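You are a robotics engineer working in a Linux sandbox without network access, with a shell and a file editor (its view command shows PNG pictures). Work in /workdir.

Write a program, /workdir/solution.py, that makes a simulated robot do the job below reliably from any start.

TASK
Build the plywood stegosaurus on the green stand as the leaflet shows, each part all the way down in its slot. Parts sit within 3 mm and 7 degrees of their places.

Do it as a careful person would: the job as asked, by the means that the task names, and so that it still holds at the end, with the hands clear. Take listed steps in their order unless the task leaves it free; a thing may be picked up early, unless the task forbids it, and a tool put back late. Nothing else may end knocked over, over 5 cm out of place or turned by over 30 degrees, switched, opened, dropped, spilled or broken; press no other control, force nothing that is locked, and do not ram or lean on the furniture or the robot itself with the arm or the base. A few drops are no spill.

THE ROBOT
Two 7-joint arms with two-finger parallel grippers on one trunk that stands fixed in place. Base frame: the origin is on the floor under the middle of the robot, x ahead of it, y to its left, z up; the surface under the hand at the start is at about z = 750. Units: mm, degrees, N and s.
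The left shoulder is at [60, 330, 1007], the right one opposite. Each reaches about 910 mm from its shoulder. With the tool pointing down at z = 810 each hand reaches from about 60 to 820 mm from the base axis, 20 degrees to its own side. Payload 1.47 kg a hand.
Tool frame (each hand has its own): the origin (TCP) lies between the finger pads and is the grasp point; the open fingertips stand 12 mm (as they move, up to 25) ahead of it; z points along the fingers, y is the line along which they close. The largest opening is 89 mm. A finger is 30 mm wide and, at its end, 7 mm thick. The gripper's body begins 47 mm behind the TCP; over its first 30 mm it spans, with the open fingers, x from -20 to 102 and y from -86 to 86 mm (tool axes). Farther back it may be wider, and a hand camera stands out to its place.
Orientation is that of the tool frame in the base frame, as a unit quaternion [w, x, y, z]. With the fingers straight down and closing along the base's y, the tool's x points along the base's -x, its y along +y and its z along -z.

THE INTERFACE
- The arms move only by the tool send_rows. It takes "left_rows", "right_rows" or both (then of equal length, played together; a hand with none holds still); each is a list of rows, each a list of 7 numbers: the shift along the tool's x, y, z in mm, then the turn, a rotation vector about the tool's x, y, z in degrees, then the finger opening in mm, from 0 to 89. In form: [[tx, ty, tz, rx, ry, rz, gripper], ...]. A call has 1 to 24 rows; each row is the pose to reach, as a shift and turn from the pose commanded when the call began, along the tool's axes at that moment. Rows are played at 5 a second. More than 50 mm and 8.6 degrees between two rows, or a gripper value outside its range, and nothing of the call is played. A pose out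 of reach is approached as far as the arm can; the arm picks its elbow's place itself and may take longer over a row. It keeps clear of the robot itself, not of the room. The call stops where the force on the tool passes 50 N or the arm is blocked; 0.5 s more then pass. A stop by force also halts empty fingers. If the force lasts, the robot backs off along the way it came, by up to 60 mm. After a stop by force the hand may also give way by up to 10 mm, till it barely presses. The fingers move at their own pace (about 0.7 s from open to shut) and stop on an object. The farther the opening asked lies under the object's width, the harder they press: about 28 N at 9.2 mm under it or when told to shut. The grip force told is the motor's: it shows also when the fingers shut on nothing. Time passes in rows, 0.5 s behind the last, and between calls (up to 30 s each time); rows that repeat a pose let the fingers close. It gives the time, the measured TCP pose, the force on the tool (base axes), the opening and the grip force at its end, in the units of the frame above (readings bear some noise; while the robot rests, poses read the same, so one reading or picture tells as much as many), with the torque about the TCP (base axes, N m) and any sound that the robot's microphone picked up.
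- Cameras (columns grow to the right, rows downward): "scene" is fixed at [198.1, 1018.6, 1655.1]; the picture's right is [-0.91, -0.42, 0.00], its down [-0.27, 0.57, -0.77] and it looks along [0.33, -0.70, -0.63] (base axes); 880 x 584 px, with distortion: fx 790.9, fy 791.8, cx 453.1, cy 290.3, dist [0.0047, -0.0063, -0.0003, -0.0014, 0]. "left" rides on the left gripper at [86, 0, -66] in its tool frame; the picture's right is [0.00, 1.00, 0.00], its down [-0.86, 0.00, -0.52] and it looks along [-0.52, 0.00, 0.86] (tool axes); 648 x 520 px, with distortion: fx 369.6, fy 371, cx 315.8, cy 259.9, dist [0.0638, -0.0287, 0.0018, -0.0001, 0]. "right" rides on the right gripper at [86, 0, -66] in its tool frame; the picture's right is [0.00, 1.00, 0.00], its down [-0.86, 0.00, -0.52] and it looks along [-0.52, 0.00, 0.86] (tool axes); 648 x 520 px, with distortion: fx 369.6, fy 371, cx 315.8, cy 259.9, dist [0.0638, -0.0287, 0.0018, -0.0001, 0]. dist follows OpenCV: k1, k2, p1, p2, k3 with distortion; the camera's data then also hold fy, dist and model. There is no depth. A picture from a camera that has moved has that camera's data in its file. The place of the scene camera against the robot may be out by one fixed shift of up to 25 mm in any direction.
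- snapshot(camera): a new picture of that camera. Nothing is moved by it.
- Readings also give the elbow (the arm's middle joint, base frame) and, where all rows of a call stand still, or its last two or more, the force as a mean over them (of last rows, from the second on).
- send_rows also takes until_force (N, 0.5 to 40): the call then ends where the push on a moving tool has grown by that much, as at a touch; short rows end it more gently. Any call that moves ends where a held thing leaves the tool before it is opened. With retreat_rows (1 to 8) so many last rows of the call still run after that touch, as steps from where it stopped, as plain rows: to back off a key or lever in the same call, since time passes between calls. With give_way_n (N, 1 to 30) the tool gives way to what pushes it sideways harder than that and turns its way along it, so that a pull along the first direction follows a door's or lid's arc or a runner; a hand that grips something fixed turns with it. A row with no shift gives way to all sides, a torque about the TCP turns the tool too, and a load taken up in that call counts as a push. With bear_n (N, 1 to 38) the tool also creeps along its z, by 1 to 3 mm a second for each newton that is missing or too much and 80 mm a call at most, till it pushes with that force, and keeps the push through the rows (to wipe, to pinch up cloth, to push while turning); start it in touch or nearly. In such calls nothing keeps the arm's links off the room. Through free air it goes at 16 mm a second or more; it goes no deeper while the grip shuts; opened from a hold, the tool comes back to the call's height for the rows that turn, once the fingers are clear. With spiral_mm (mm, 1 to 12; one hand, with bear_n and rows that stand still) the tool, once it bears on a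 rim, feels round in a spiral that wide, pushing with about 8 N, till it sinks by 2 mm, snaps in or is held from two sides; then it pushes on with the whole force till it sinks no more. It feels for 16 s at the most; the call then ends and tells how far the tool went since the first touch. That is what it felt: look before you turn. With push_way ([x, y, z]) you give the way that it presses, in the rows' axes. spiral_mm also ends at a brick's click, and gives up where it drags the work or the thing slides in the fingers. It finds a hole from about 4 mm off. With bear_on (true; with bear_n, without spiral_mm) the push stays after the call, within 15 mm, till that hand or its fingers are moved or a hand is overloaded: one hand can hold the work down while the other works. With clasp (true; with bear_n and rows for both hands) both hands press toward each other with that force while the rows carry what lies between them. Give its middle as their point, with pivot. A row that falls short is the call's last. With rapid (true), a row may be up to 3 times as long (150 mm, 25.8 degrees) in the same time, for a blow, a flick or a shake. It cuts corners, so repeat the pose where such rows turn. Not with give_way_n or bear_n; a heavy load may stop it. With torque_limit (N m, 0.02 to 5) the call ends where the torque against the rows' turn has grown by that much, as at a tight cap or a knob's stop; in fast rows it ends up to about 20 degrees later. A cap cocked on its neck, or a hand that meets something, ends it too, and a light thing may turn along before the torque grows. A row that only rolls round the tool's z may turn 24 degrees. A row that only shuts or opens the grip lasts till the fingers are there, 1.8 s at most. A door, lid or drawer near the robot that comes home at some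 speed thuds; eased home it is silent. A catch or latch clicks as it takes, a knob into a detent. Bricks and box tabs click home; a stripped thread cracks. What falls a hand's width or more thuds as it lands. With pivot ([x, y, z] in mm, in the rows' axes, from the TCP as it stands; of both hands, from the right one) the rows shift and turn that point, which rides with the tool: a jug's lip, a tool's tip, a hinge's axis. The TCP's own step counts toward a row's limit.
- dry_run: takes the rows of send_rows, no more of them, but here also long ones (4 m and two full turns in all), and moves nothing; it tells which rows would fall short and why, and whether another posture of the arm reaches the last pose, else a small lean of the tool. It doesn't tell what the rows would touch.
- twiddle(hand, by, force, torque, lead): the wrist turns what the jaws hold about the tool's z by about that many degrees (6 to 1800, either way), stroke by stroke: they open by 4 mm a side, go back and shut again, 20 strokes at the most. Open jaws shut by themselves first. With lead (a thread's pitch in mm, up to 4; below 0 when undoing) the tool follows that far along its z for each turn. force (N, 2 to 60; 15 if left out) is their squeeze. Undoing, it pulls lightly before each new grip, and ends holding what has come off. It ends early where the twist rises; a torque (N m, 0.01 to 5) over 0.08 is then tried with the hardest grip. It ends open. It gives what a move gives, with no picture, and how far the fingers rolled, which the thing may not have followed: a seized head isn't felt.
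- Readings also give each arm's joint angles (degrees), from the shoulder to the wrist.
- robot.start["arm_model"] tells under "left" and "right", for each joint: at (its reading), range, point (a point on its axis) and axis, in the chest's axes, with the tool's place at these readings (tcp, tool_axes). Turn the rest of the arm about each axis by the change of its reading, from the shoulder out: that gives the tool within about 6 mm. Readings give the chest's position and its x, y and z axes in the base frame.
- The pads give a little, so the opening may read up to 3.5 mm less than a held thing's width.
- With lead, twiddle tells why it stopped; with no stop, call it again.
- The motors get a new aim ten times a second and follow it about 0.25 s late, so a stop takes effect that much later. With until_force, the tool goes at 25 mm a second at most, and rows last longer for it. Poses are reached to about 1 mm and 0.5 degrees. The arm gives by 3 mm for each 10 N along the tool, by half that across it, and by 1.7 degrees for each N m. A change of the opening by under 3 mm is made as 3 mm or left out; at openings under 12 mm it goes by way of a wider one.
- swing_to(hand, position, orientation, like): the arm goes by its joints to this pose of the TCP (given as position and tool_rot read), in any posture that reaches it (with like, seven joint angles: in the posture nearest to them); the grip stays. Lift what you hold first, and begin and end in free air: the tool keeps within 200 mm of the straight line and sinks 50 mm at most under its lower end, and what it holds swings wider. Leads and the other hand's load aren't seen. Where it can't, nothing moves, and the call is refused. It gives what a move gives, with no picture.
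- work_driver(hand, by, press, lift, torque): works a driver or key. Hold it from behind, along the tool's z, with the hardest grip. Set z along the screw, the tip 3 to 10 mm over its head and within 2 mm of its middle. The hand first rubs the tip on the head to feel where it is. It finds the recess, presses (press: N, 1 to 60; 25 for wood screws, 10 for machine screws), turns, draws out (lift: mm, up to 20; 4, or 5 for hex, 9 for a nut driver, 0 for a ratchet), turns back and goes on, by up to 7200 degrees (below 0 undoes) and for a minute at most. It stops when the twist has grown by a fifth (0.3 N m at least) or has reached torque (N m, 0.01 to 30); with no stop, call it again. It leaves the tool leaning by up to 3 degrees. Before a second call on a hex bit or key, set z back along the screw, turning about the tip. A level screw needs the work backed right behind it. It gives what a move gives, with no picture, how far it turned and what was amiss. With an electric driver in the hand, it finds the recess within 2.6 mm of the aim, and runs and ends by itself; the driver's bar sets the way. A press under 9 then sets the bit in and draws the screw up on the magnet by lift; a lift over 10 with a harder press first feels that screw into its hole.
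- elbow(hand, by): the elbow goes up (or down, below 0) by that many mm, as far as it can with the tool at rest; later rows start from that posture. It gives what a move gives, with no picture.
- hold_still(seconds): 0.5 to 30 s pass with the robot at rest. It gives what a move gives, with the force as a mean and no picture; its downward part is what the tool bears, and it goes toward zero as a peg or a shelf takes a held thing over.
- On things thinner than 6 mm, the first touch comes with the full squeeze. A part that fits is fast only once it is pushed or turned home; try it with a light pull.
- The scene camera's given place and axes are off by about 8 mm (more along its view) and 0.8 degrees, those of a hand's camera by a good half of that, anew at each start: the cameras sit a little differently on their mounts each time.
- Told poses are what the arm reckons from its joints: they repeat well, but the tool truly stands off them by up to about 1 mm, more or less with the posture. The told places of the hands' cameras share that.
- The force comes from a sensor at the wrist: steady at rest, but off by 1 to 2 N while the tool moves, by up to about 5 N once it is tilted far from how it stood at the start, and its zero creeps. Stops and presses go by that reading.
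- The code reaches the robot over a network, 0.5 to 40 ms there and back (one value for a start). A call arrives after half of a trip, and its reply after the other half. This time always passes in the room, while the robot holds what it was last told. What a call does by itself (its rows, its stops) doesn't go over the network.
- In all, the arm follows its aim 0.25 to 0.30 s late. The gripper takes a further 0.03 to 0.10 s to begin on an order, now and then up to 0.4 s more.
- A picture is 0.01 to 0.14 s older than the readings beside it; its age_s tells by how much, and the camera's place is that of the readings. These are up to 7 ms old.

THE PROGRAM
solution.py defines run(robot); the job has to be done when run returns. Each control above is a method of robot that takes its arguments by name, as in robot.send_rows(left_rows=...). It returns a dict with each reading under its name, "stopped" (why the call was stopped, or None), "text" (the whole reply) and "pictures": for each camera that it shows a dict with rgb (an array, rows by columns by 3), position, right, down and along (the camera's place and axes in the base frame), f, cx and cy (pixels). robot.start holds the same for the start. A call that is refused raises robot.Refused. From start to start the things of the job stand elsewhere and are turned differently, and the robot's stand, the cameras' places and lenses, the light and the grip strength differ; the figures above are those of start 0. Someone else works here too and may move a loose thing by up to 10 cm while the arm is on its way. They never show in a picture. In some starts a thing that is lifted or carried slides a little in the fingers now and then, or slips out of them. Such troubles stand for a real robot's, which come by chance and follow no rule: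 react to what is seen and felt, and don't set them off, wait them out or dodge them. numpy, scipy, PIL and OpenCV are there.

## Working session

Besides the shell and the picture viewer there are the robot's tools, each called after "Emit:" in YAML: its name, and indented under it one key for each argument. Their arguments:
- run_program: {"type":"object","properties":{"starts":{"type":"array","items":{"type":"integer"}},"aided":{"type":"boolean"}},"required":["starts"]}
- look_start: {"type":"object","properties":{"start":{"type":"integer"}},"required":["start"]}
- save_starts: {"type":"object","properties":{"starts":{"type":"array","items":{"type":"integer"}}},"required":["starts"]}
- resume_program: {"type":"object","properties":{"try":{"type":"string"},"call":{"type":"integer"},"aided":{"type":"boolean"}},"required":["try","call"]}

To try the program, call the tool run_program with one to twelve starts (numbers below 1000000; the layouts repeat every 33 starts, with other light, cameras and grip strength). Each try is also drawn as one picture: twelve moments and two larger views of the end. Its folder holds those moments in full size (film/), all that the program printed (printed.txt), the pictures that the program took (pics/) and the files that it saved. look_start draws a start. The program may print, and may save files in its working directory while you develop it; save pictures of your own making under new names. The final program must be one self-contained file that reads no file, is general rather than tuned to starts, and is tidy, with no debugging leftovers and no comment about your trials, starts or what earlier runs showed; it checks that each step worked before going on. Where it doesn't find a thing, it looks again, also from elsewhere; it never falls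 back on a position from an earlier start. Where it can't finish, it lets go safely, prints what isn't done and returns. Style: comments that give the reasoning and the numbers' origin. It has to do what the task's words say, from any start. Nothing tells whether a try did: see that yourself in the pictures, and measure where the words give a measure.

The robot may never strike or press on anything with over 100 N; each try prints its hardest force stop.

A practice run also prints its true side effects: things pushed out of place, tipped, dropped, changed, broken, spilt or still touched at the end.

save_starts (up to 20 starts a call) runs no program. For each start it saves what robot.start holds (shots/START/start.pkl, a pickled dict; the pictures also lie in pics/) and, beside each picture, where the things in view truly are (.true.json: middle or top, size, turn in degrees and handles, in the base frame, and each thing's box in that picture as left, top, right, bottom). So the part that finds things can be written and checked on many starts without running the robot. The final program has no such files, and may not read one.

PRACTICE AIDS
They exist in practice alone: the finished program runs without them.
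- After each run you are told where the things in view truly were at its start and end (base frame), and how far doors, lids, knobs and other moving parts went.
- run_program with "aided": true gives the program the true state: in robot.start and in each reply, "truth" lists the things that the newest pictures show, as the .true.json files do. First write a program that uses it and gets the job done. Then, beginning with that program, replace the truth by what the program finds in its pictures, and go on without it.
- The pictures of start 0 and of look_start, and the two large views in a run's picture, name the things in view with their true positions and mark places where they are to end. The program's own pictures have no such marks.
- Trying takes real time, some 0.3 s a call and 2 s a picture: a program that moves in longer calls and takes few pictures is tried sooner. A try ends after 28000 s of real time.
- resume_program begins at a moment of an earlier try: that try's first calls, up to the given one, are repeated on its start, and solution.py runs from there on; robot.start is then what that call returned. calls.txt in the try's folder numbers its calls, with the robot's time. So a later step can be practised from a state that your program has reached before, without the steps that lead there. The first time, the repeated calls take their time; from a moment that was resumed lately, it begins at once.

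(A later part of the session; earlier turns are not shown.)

View /workdir/pics/scenes0.png

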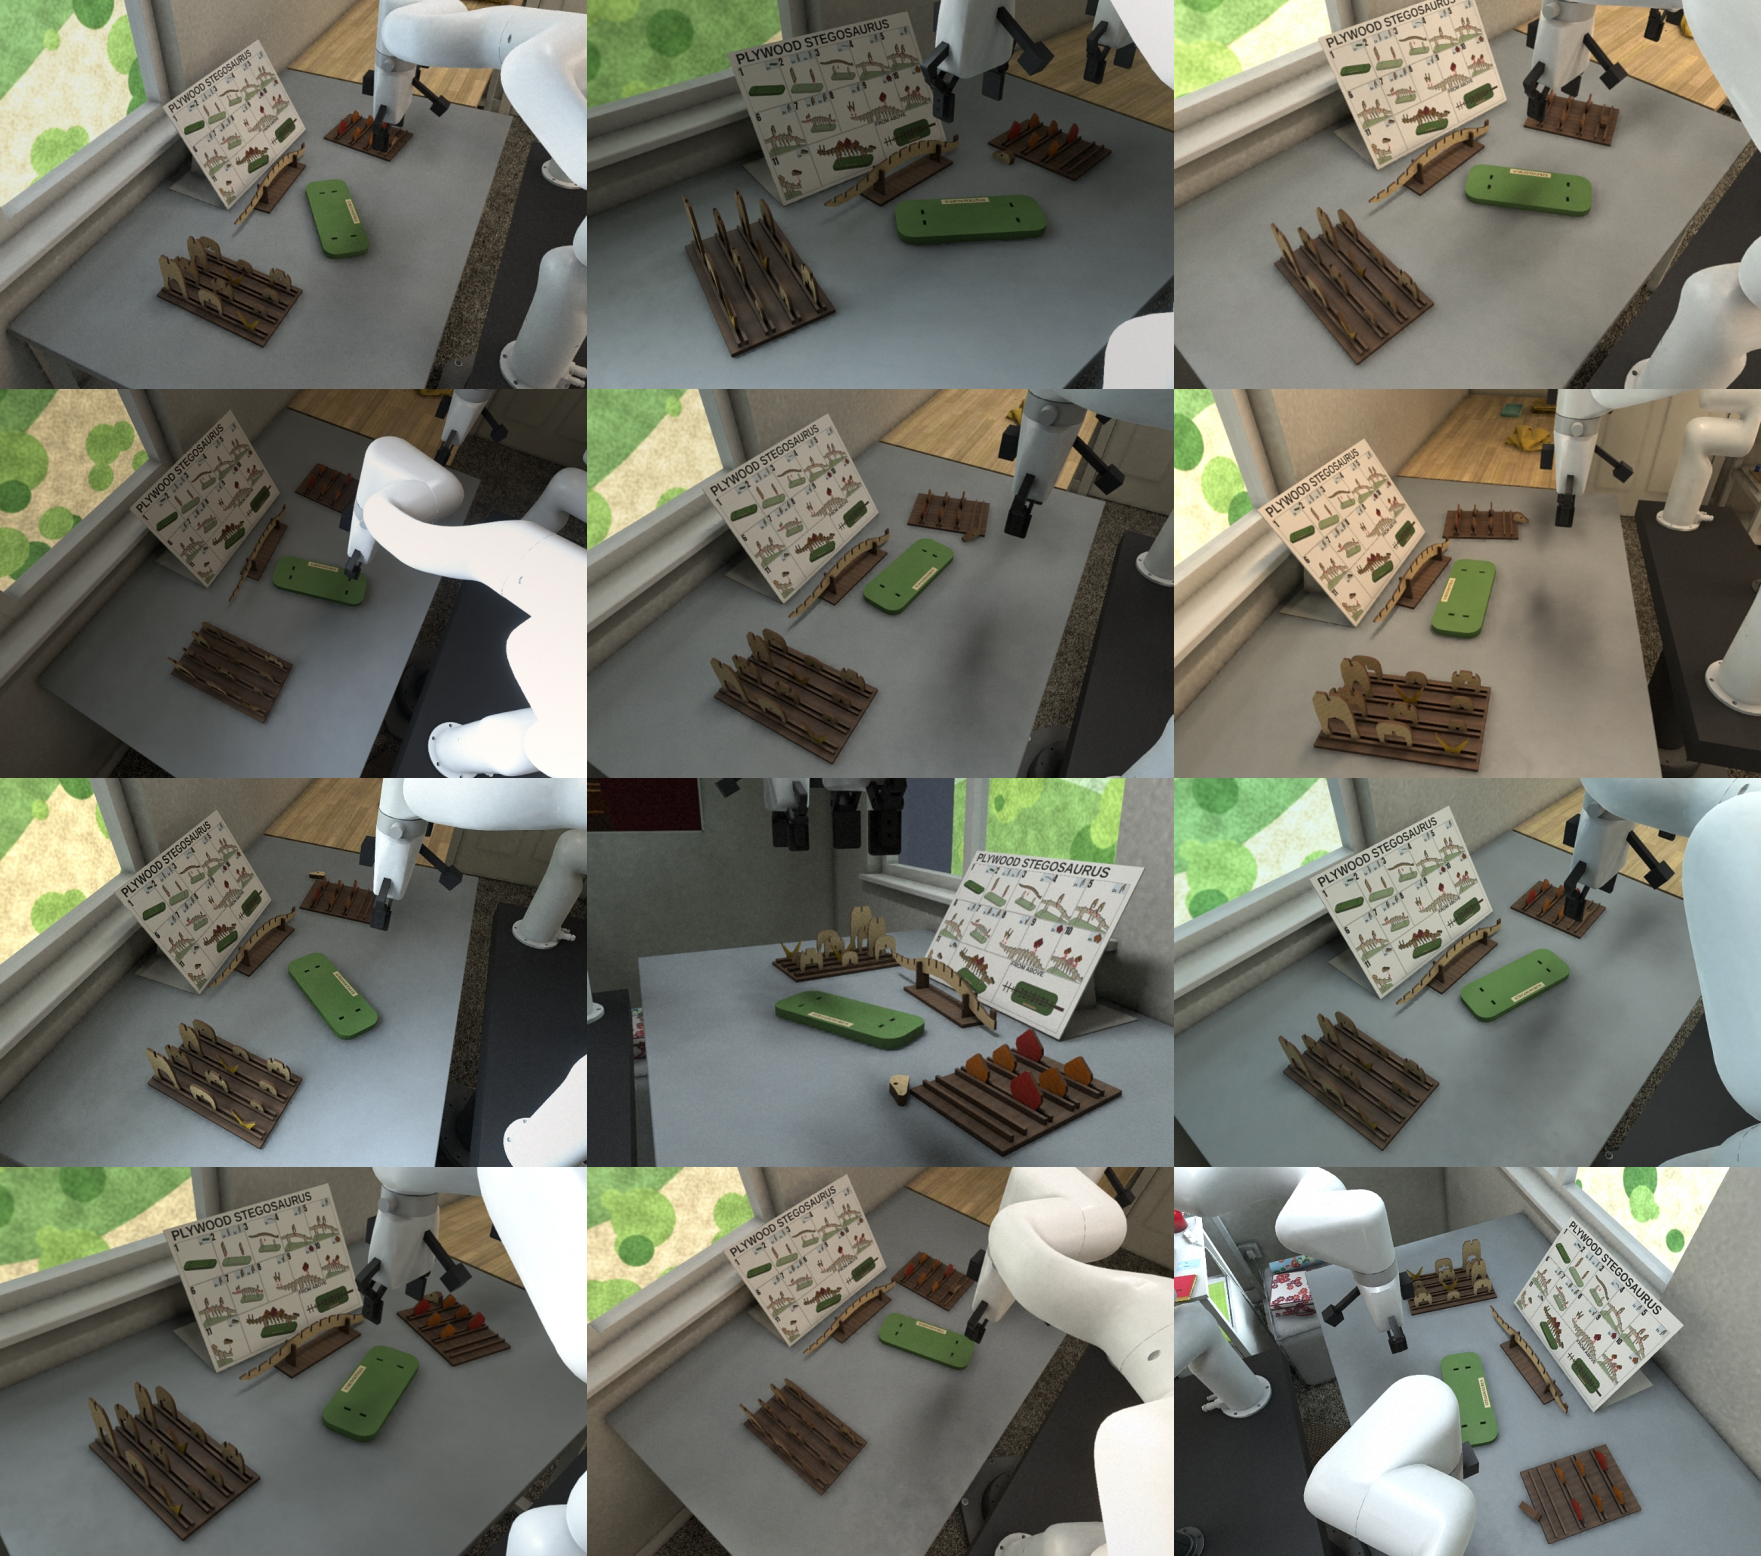

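View /workdir/pics/scenes1.png

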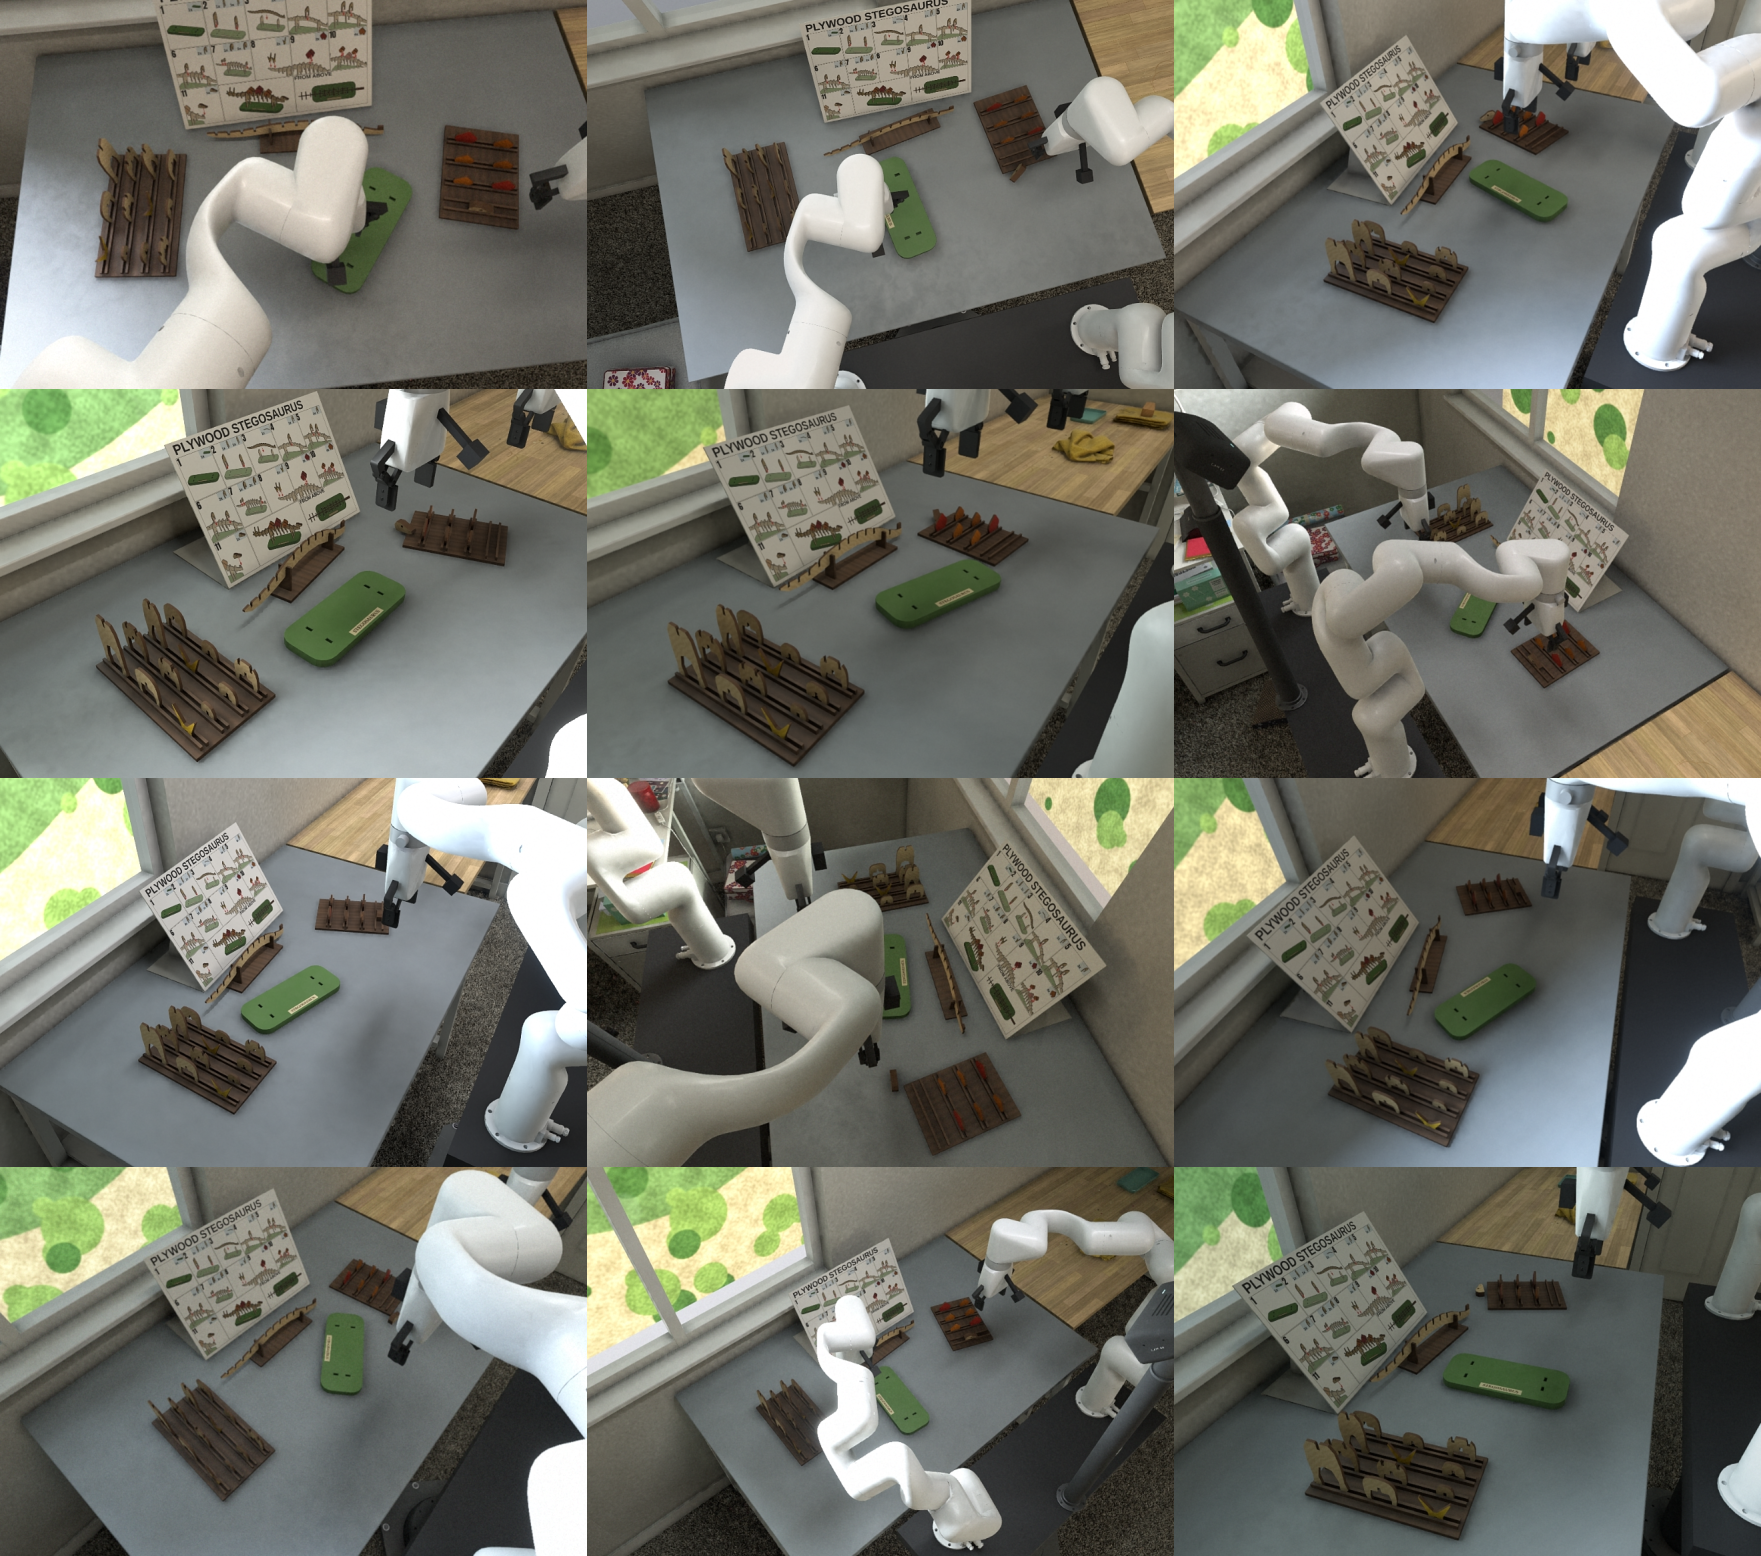

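View /workdir/pics/scenes2.png

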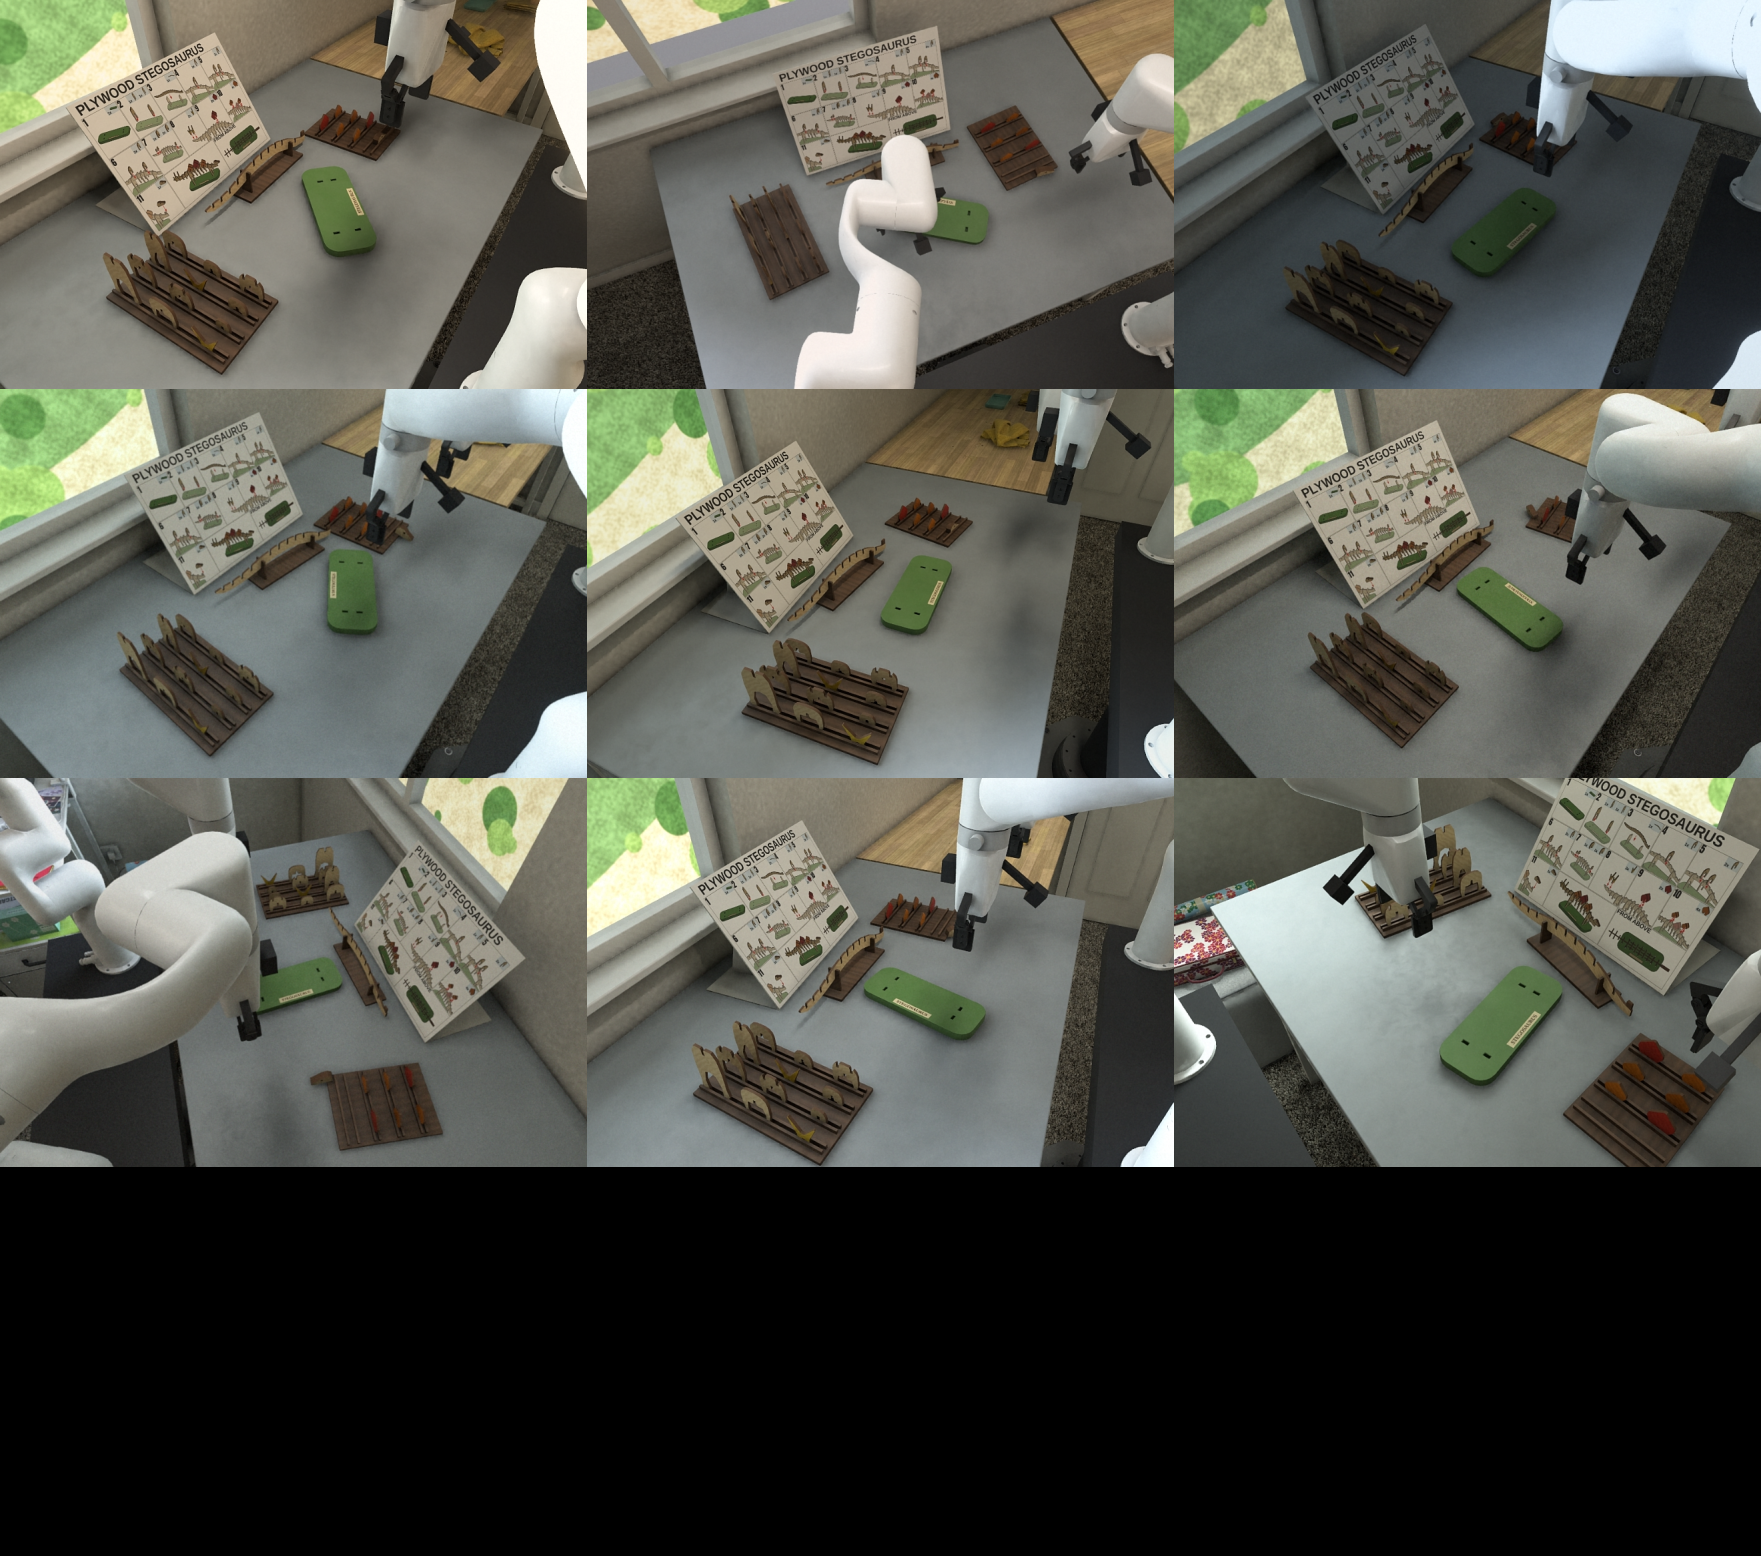

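```bash
cd /workdir; mkdir -p dev; cat > dev/cam.py <<'EOF'
import json, numpy as np, cv2
class Cam:
    def __init__(s,d,rgb=None):
        s.p=np.array(d['position'],float)
        R=np.array([d['right'],d['down'],d['along']],float).T
        u,_,vt=np.linalg.svd(R); s.R=u@vt
        s.K=np.array([[d['f'],0,d['cx']],[0,d.get('fy',d['f']),d['cy']],[0,0,1.]])
        s.dist=np.array(d.get('dist',[0]*5),float)
        s.rgb=rgb if rgb is not None else d.get('rgb')
    def proj(s,P):
        P=np.asarray(P,float); q=(P.reshape(-1,3)-s.p)@s.R
        x=q[:,0]/q[:,2]; y=q[:,1]/q[:,2]; r2=x*x+y*y
        k1,k2,p1,p2,k3=s.dist
        f=1+r2*(k1+r2*(k2+r2*k3))
        xd=x*f+2*p1*x*y+p2*(r2+2*x*x); yd=y*f+p1*(r2+2*y*y)+2*p2*x*y
        return np.stack([xd*s.K[0,0]+s.K[0,2],yd*s.K[1,1]+s.K[1,2]],1).reshape(P.shape[:-1]+(2,))
    def ray(s,uv):
        uv=np.asarray(uv,float); n=cv2.undistortPoints(uv.reshape(-1,1,2),s.K,s.dist).reshape(-1,2)
        d=np.c_[n,np.ones(len(n))]@s.R.T
        return (d/np.linalg.norm(d,axis=1)[:,None]).reshape(uv.shape[:-1]+(3,))
    def onz(s,uv,z):
        d=s.ray(uv); return s.p+d*((z-s.p[2])/d[...,2])[...,None]
def load(path):
    d=json.load(open(path.replace('.png','.json')))
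    return Cam(d,cv2.imread(path)[:,:,::-1].copy())
def tri(obs):
    A=np.zeros((3,3));b=np.zeros(3)
    for c,uv in obs:
        d=c.ray(uv);M=np.eye(3)-np.outer(d,d);A+=M;b+=M@c.p
    return np.linalg.solve(A,b)
EOF
cd dev; python3 -c "
from cam import *
S=load('../shots/0/pics/000_scene.png');L=load('../shots/0/pics/000_left.png');R=load('../shots/0/pics/000_right.png')
print(tri([(S,(340,313)),(L,(353,392))]), L.onz((353,392),750),R.onz((322,402),750))
for z in (950,1000,1050): print(S.onz((245,160),z),S.onz((388,60),z))
print(L.onz((171,346),756),L.onz((328,346),756))
print(tri([(S,(352,335)),(L,(437,387))]))
"
```

```text
[787.13446399 193.12323705 782.22009819] [812.46078421 199.62951737 750.        ] [ 810.23413896 -224.38176979  750.        ]
[1049.34426617   60.90204521  950.        ] [1028.90401097 -426.94833799  950.        ]
[ 988.98089458  128.81425303 1000.        ] [ 969.99009727 -324.44171921 1000.        ]
[ 928.61752299  196.72646086 1050.        ] [ 911.07618357 -221.93510044 1050.        ]
[712.44343135 -51.2392299  756.        ] [714.08993863 160.42633471 756.        ]
[706.55463082 281.42338505 838.89419472]
```

```bash
cd /workdir; cat > dev/base0.py <<'EOF'
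import numpy as np, pickle, json
from scipy.spatial.transform import Rotation as Rot
def q2R(q): return Rot.from_quat([q[1],q[2],q[3],q[0]]).as_matrix()
def Rz(a): return Rot.from_euler('z',a,degrees=True).as_matrix()
def Ry(a): return Rot.from_euler('y',a,degrees=True).as_matrix()
def Rx(a): return Rot.from_euler('x',a,degrees=True).as_matrix()
DOWN=np.diag([-1.,1,-1])
CAMP=np.array([86.,0,-66])
class Bot:
    def __init__(s,robot):
        s.r=robot; s.last=robot.start; s.gap={'left':89,'right':89}
    def pose(s,h): return np.array(s.last[h+'_position'],float), q2R(s.last[h+'_tool_rot'])
    def go(s,h,p,R,gap=None,step=45,astep=8,**kw):
        if gap is not None: s.gap[h]=gap
        while True:
            p0,R0=s.pose(h)
            d=R0.T@(np.array(p,float)-p0); w=Rot.from_matrix(R0.T@R).as_rotvec(degrees=True)
            n=max(1,int(np.ceil(max(np.linalg.norm(d)/step,np.linalg.norm(w)/astep))))
            rows=[[*map(float,d*k/n),*map(float,w*k/n),s.gap[h]] for k in range(1,min(n,24)+1)]
            s.last=s.r.send_rows(**{h+'_rows':rows},**kw)
            if n<=24 or s.last['stopped']: break
        p1,R1=s.pose(h)
        print(h,'t',s.last['t'],'err',np.round(p1-p,1),np.round(Rot.from_matrix(R1@R.T).as_rotvec(degrees=True),2),s.last['stopped'],s.last[h+'_joint angles'],list(s.last.get('pictures',{})))
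        return s.last
    def look(s,h,target,dist,yaw,elev,**kw):
        # camera looks at target, heading yaw, elev degrees under the horizontal
        R=Rz(yaw)@Ry(-(58.9-elev))@DOWN
        a=R@np.array([-0.517,0,0.856])
        c=np.array(target,float)-dist*a
        s.go(h,c-R@CAMP,R,**kw)
        return s.r.snapshot(camera=h)
EOF
cat dev/base0.py > solution.py; cat >> solution.py <<'EOF'
def run(robot):
    b=Bot(robot)
    print({k:v for k,v in robot.start.items() if k not in('pictures','arm_model','text')})
    b.go('right',[400,-380,1050],DOWN)
    r=b.look('left',[860,-10,900],330,0,25)
    print(r['text'])
    for z,x in ((990,895),(905,860),(830,830)):
        for y in (130,35,-60,-150):
            b.look('left',[x,y,z],165,0,25 if z>850 else 35)
    b.look('left',[860,-10,900],330,0,25)
    print(b.last['text'])
EOF
```

```text
(no output)
```

Emit:
run_program:
  starts: [0]
  aided: true

```text
start 0: the program ran to its end; ended at 21 s after 29 calls; force stops 0; side effects: none; picture: runs/004_start0/film.png
truly, at the start (base frame, mm): model stand middle [561.0, 109.0, 760.0], turned -54.0 degrees; hind leg frame middle [769.0, 478.0, 815.0], turned -3.0 degrees; foreleg frame middle [765.0, 398.0, 808.0], turned -3.0 degrees; short rib middle [579.0, 368.0, 787.0], turned -3.0 degrees; small back plate middle [588.0, -224.0, 779.0], turned -98.0 degrees; small back plate middle [627.0, -310.0, 779.0], turned -98.0 degrees; plain rib middle [678.0, 483.0, 790.0], turned -3.0 degrees; long rib middle [767.0, 438.0, 796.0], turned -3.0 degrees; large back plate middle [577.0, -304.0, 784.0], turned -98.0 degrees; large back plate middle [687.0, -238.0, 784.0], turned -98.0 degrees; plain rib middle [762.0, 358.0, 790.0],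 turned -3.0 degrees; short rib middle [675.0, 443.0, 787.0], turned -3.0 degrees; small back plate middle [638.0, -231.0, 779.0], turned -98.0 degrees; small back plate middle [676.0, -317.0, 779.0], turned -98.0 degrees; wide bone ring middle [581.0, 408.0, 777.0], turned -3.0 degrees; wide bone ring middle [671.0, 363.0, 777.0], turned -3.0 degrees
truly, at the end (base frame, mm): model stand middle [561.0, 109.0, 760.0], turned -54.0 degrees; hind leg frame middle [769.0, 478.0, 815.0], turned -3.0 degrees; foreleg frame middle [765.0, 398.0, 808.0], turned -3.0 degrees; short rib middle [579.0, 368.0, 787.0], turned -3.0 degrees; small back plate middle [588.0, -224.0, 779.0], turned -98.0 degrees; small back plate middle [627.0, -310.0, 779.0], turned -98.0 degrees; plain rib middle [678.0, 483.0, 790.0], turned -3.0 degrees; long rib middle [767.0, 438.0, 796.0], turned -3.0 degrees; large back plate middle [577.0, -304.0, 784.0], turned -98.0 degrees; large back plate middle [687.0, -238.0, 784.0], turned -98.0 degrees; plain rib middle [762.0, 358.0, 790.0], turned -3.0 degrees; short rib middle [675.0, 443.0, 787.0], turned -3.0 degrees; small back plate middle [638.0, -231.0, 779.0], turned -98.0 degrees; small back plate middle [676.0, -317.0, 779.0], turned -98.0 degrees; wide bone ring middle [581.0, 408.0, 777.0], turned -3.0 degrees; wide bone ring middle [671.0, 363.0, 777.0], turned -3.0 degrees
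 [671.0, 363.0, 777.0], 'size': [40.0, 5.0, 39.0], 'yaw': -3.0, 'tilt': 0, 'foot_top_z': [758.0, 797.0]}]}
right t 1.4 err [-0.1 -0.5  0.6] [ 0.23 -0.23  0.11] None [68.5, -53.8, -49.6, 125.4, -38.0, 94.5, -150.1] []
left t 4.1 err [0.1 0.1 1.6] [ 0.   -0.07  0.  ] None [61.7, 27.5, -35.9, 87.2, -3.1, 40.6, -145.1] []
taken
left t 6.8 err [-9.6 -6.6 -2. ] [-0.22  0.07 -0.07] None [21.5, 60.7, -19.0, 24.9, 8.4, 62.7, -164.9] []
left t 8.4 err [-10.   85.6  -3.1] [-0.19  0.07 -0.18] None [21.2, 60.3, -16.3, 25.4, 5.5, 62.4, -164.1] []
left t 9.2 err [-10.7 175.9  -4. ] [-0.19  0.07 -0.18] None [21.3, 61.2, -16.2, 23.8, 5.2, 63.0, -163.5] []
left t 10.0 err [-12.  263.4  -3.3] [-0.19  0.07 -0.18] None [21.6, 61.0, -16.3, 24.1, 5.1, 63.0, -163.3] []
left t 11.3 err [ 0.2  0.5 -0.8] [0.   0.07 0.  ] None [24.3, 44.3, -12.3, 67.3, -2.2, 36.6, -160.7] []
left t 12.5 err [ 0.1  0.7 -0. ] [0.08 0.07 0.14] None [29.7, 55.8, -12.6, 46.6, -4.8, 47.4, -152.2] []
left t 13.7 err [-0.9 59.4  0.5] [-0.14 -0.29  0.08] None [29.6, 69.9, -13.6, 20.7, -3.1, 59.3, -150.7] []
left t 14.5 err [ -1.8 147.   -0.2] [-0.11 -0.29 -0.03] None [29.7, 70.4, -13.6, 19.9, -3.2, 59.6, -150.4] []
left t 16.3 err [-0.2  0.5 -0.8] [ 0.11 -0.34  0.02] None [23.1, 49.1, -10.7, 65.2, 1.3, 43.1, -163.0] []
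left t 17.5 err [0.1 0.6 1. ] [-0.14  0.13  0.09] None [27.9, 62.1, -10.3, 41.1, -0.8, 55.4, -154.7] []
left t 18.5 err [-2.9 73.3 -0.4] [-0.22  0.25 -0.05] None [27.3, 76.0, -11.1, 15.5, 0.6, 67.3, -153.5] []
left t 19.3 err [ -2.6 161.   -0.3] [-0.22  0.25 -0.05] None [28.6, 70.3, -11.1, 26.2, 0.1, 62.4, -153.2] []
left t 21.2 err [-0.9 -0.3  0. ] [ 0.03 -0.18 -0.11] None [51.1, 24.8, -22.1, 87.4, -13.5, 41.1, -138.9] []
t: 21.2
left_position: [668.1, -10.3, 1032.5]
left_tool_rot: [0.293, 0.001, 0.956, 0.0]
left_contact_force: [0.1, 0.0, 0.4]
left_wrist_torque: [-0.04, 0.06, -0.01]
left_finger_gap: 88.7
left_gripper_force: 0.1
left_joint angles: [51.1, 24.8, -22.1, 87.4, -13.5, 41.1, -138.9]
left_elbow: [179.9, 211.9, 1252.1]
right_position: [399.9, -380.1, 1050.1]
right_tool_rot: [0.0, 0.0, 1.0, 0.001]
right_contact_force: [0.1, 0.0, 0.0]
right_wrist_torque: [0.0, 0.02, 0.0]
right_finger_gap: 88.7
right_gripper_force: 0.1
right_joint angles: [68.6, -53.5, -49.7, 125.3, -37.9, 94.5, -150.1]
right_elbow: [19.0, -544.9, 1208.9]
left joints allow a turn about the tool's z of: [40.0, -350.0]
chest position: [0.0, 0.1, 1006.8]
chest axes: [[1.0, 0.0, 0.0001], [0.0, 1.0, 0.0], [-0.0001, 0.0, 1.0]]
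```

```bash
cd /workdir; ls runs/004_start0 runs/004_start0/*/; cat runs/004_start0/calls.txt | cut -c1-200; head -c 6000 runs/004_start0/printed.txt
```

```text
runs/004_start0:
calls.txt
film
film.png
pics
printed.txt
solution.py

runs/004_start0/film/:
00_0s.png
01_0s.png
02_7s.png
03_7s.png
04_7s.png
05_13s.png
06_13s.png
07_18s.png
08_18s.png
09_18s.png
10_21s.png
11_21s.png

runs/004_start0/pics/:
000_left.json
000_left.png
000_right.json
000_right.png
000_scene.json
000_scene.png
003_left.json
003_left.png
006_left.json
006_left.png
008_left.json
008_left.png
010_left.json
010_left.png
012_left.json
012_left.png
014_left.json
014_left.png
017_left.json
017_left.png
019_left.json
019_left.png
021_left.json
021_left.png
023_left.json
023_left.png
025_left.json
025_left.png
028_left.json
028_left.png
030_left.json
030_left.png
032_left.json
032_left.png
1 1.4 s send_rows
2 4.1 s send_rows
3 4.2 s snapshot
4 6.8 s send_rows
5 6.8 s snapshot
6 8.4 s send_rows
7 8.4 s snapshot
8 9.2 s send_rows
9 9.2 s snapshot
10 10.0 s send_rows
11 10.0 s snapshot
12 11.3 s send_rows
13 11.4 s snapshot
14 12.5 s send_rows
15 12.6 s snapshot
16 13.7 s send_rows
17 13.8 s snapshot
18 14.5 s send_rows
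19 14.6 s snapshot
20 16.3 s send_rows
21 16.3 s snapshot
22 17.5 s send_rows
23 17.5 s snapshot
24 18.5 s send_rows
25 18.5 s snapshot
26 19.3 s send_rows
27 19.3 s snapshot
28 21.2 s send_rows
29 21.2 s snapshot
{'stopped': None, 't': 0.0, 'left_position': [439.8, 144.1, 1061.8], 'left_tool_rot': [0.0, 0.0, 1.0, 0.0], 'left_contact_force': [0.0, 0.0, 0.0], 'left_wrist_torque': [0.0, 0.0, 0.0], 'left_finger_gap': 88.7, 'left_gripper_force': 0.1, 'left_joint angles': [66.2, -13.9, -35.5, 113.0, -8.2, 78.5, -146.8], 'left_elbow': [76.2, 368.9, 1302.1], 'right_position': [480.6, -231.9, 1011.8], 'right_tool_rot': [0.0, 0.0, 1.0, 0.001], 'right_contact_force': [0.0, 0.0, 0.0], 'right_wrist_torque': [0.0, 0.0, 0.0], 'right_finger_gap': 88.7, 'right_gripper_force': 0.0, 'right_joint angles': [96.0, -32.6, -68.2, 117.2, -30.7, 78.0, -141.6], 'right_elbow': [123.1, -465.0, 1264.1], 'chest position': [0.1, 0.1, 1006.8], 'chest axes': [[1.0, 0.0, 0.0], [0.0, 1.0, 0.0], [0.0, 0.0, 1.0]], 'truth': [{'name': 'model stand', 'centre': [561.0, 109.0, 760.0], 'size': [270.0, 110.0, 20.0], 'yaw': -54.0, 'tilt': 0, 'foot_top_z': [750.0, 770.0]}, {'name': 'hind leg frame', 'centre': [769.0, 478.0, 815.0], 'size': [64.0, 5.0, 115.0], 'yaw': -3.0, 'tilt': 0, 'foot_top_z': [758.0, 873.0]}, {'name': 'foreleg frame', 'centre': [765.0, 398.0, 808.0], 'size': [50.0, 5.0, 101.0], 'yaw': -3.0, 'tilt': 0, 'foot_top_z': [758.0, 859.0]}, {'name': 'short rib', 'centre': [579.0, 368.0, 787.0], 'size': [52.0, 5.0, 58.0], 'yaw': -3.0, 'tilt': 0, 'foot_top_z': [758.0, 816.0]}, {'name': 'small back plate', 'centre': [588.0, -224.0, 779.0], 'size': [40.0, 5.0, 42.0], 'yaw': -98.0, 'tilt': 0, 'foot_top_z': [758.0, 800.0]}, {'name': 'small back plate', 'centre': [627.0, -310.0, 779.0], 'size': [40.0, 5.0, 42.0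], 'yaw': -98.0, 'tilt': 0, 'foot_top_z': [758.0, 800.0]}, {'name': 'plain rib', 'centre': [678.0, 483.0, 790.0], 'size': [56.0, 5.0, 65.0], 'yaw': -3.0, 'tilt': 0, 'foot_top_z': [758.0, 823.0]}, {'name': 'long rib', 'centre': [767.0, 438.0, 796.0], 'size': [60.0, 5.0, 76.0], 'yaw': -3.0, 'tilt': 0, 'foot_top_z': [758.0, 834.0]}, {'name': 'large back plate', 'centre': [577.0, -304.0, 784.0], 'size': [46.0, 5.0, 52.0], 'yaw': -98.0, 'tilt': 0, 'foot_top_z': [758.0, 810.0]}, {'name': 'large back plate', 'centre': [687.0, -238.0, 784.0], 'size': [46.0, 5.0, 52.0], 'yaw': -98.0, 'tilt': 0, 'foot_top_z': [758.0, 810.0]}, {'name': 'plain rib', 'centre': [762.0, 358.0, 790.0], 'size': [56.0, 5.0, 65.0], 'yaw': -3.0, 'tilt': 0, 'foot_top_z': [758.0, 823.0]}, {'name': 'short rib', 'centre': [675.0, 443.0, 787.0], 'size': [52.0, 5.0, 58.0], 'yaw': -3.0, 'tilt': 0, 'foot_top_z': [758.0, 816.0]}, {'name': 'small back plate', 'centre': [638.0, -231.0, 779.0], 'size': [40.0, 5.0, 42.0], 'yaw': -98.0, 'tilt': 0, 'foot_top_z': [758.0, 800.0]}, {'name': 'small back plate', 'centre': [676.0, -317.0, 779.0], 'size': [40.0, 5.0, 42.0], 'yaw': -98.0, 'tilt': 0, 'foot_top_z': [758.0, 800.0]}, {'name': 'wide bone ring', 'centre': [581.0, 408.0, 777.0], 'size': [40.0, 5.0, 39.0], 'yaw': -3.0, 'tilt': 0, 'foot_top_z': [758.0, 797.0]}, {'name': 'wide bone ring', 'centre': [671.0, 363.0, 777.0], 'size': [40.0, 5.0, 39.0], 'yaw': -3.0, 'tilt': 0, 'foot_top_z': [758.0, 797.0]}]}
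right t 1.4 err [-0.1 -0.5  0.6] [ 0.23 -0.23  0.11] None [68.5, -53.8, -49.6, 125.4, -38.0, 94.5, -150.1] []
left t 4.1 err [0.1 0.1 1.6] [ 0.   -0.07  0.  ] None [61.7, 27.5, -35.9, 87.2, -3.1, 40.6, -145.1] []
taken
left t 6.8 err [-9.6 -6.6 -2. ] [-0.22  0.07 -0.07] None [21.5, 60.7, -19.0, 24.9, 8.4, 62.7, -164.9] []
left t 8.4 err [-10.   85.6  -3.1] [-0.19  0.07 -0.18] None [21.2, 60.3, -16.3, 25.4, 5.5, 62.4, -164.1] []
left t 9.2 err [-10.7 175.9  -4. ] [-0.19  0.07 -0.18] None [21.3, 61.2, -16.2, 23.8, 5.2, 63.0, -163.5] []
left t 10.0 err [-12.  263.4  -3.3] [-0.19  0.07 -0.18] None [21.6, 61.0, -16.3, 24.1, 5.1, 63.0, -163.3] []
left t 11.3 err [ 0.2  0.5 -0.8] [0.   0.07 0.  ] None [24.3, 44.3, -12.3, 67.3, -2.2, 36.6, -160.7] []
left t 12.5 err [ 0.1  0.7 -0. ] [0.08 0.07 0.14] None [29.7, 55.8, -12.6, 46.6, -4.8, 47.4, -152.2] []
left t 13.7 err [-0.9 59.4  0.5] [-0.14 -0.29  0.08] None [29.6, 69.9, -13.6, 20.7, -3.1, 59.3, -150.7] []
left t 14.5 err [ -1.8 147.   -0.2] [-0.11 -0.29 -0.03] None [29.7, 70.4, -13.6, 19.9, -3.2, 59.6, -150.4] []
left t 16.3 err [-0.2  0.5 -0.8] [ 0.11 -0.34  0.02] None [23.1, 49.1, -10.7, 65.2, 1.3, 43.1, -163.0] []
left t 17.5 err [0.1 0.6 1. ] [-0.14  0.13  0.09] None [27.9, 62.1, -10.3, 41.1, -0.8, 55.4, -154.7] []
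left t 18.5 err [-2.9 73.3 -0.4] [-0.22  0.25 -0.05] None [27.3, 76.0, -11.1, 15.5, 0.6, 67.3, -153.5] []
left t 19.3 err [ -2.6 161.   -0.3] [-0.22  0.25 -0.05] None [28.6, 70.3, -11.1, 26.2, 0.1, 62.4, -153.2] []
left t 21.2 err [-0.9 -0.3  0. ] [ 0.03 -0.18 -0.11] None [51.1, 24.8, -22.1, 87.4, -13.5, 41.1, -138.9] []
t: 21.2
left_position: [668.1, -10.3, 1032.5]
left_tool_rot: [0.293, 0.001, 0.956, 0.0]
left_contact_force: [0.1, 0.0, 0.4]
left_wrist_torque: [-0.04, 0.06, -0.01]
left_finger_gap: 88.7
left_gripper_force: 0.1
left_joint angles: [51.1, 24.8, -22.1, 87.4, -13.5, 41.1, -138.9]
left_elbow: [179.9, 211.9, 1252.1]
right_position: [399.9, -380.1, 1050.1]
right_tool_rot: [0.0, 0.0, 1.0, 0.001]
right_contact_force: [0.1, 0.0, 0.0]
right_wrist_torque: [0.0, 0.02, 0.0]
right_finger_gap: 88.7
right_gripper_force: 0.1
right_joint angles: [68.6, -53.5, -49.7, 125.3, -37.9, 94.5, -150.1]
right_elbow: [19.0, -544.9, 1208.9]
left joints allow a turn about the tool's z of: [40.0, -350.0]
chest position: [0.0, 0.1, 1006.8]
chest axes: [[1.0, 0.0, 0.0001], [0.0, 1.0, 0.0], [-0.0001, 0.0, 1.0]]
```

View /workdir/runs/004_start0/film.png

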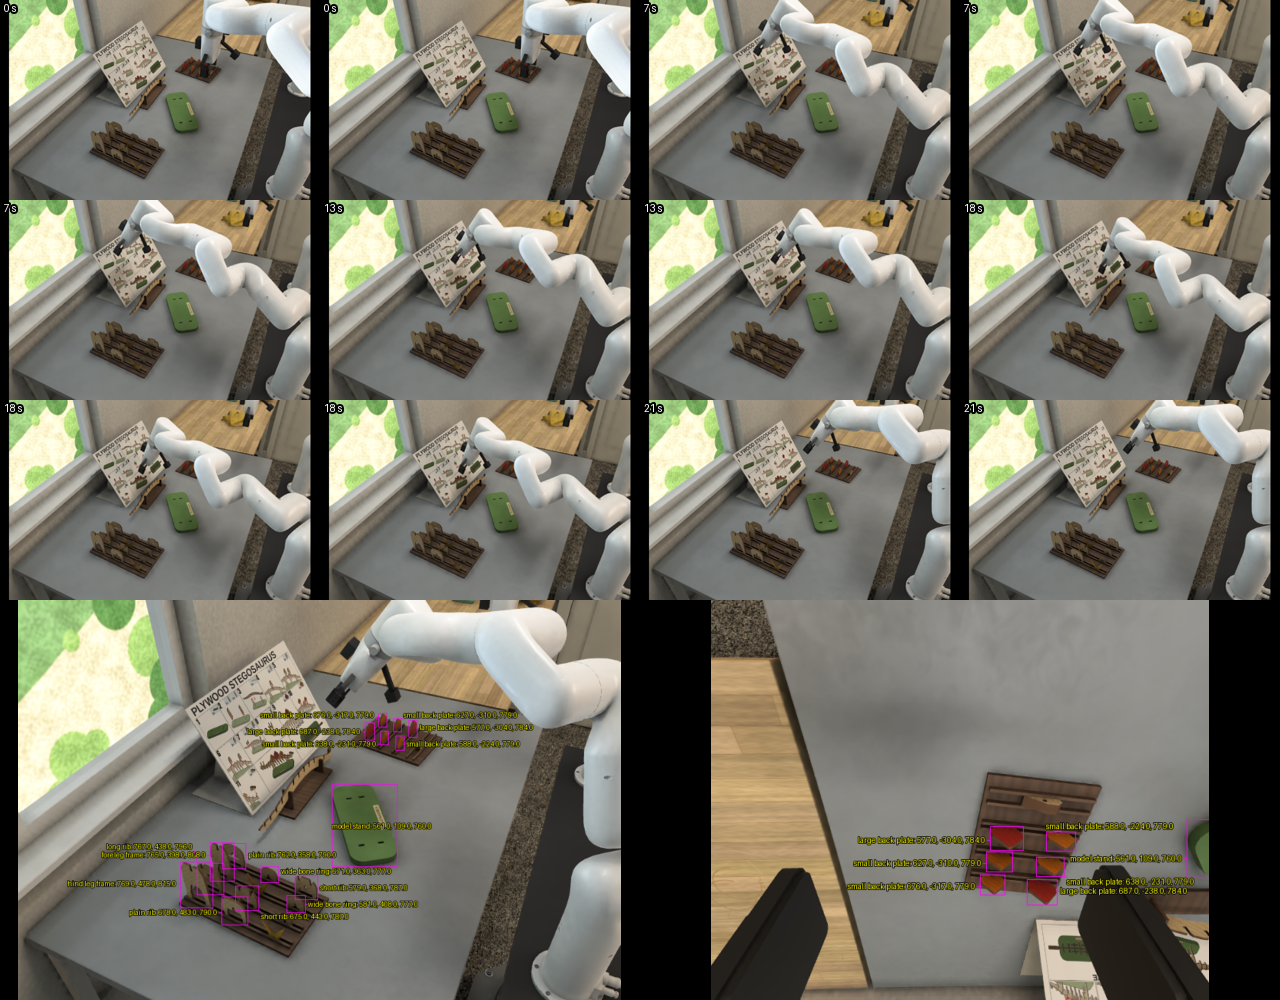

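```bash
cd /workdir; python3 -c "
import cv2, numpy as np
P='runs/004_start0/pics/'
im=cv2.imread(P+'003_left.png')[::-1,::-1]
cv2.imwrite('pics/a.png',cv2.resize(im,None,fx=2.5,fy=2.5,interpolation=cv2.INTER_CUBIC))
ims=[cv2.resize(cv2.imread(P+f'{n:03d}_left.png')[::-1,::-1],None,fx=1.4,fy=1.4,interpolation=cv2.INTER_CUBIC) for n in (6,17,14,23)]
cv2.imwrite('pics/b.png',np.vstack([np.hstack(ims[:2]),np.hstack(ims[2:])]))
"
```

```text
(no output)
```

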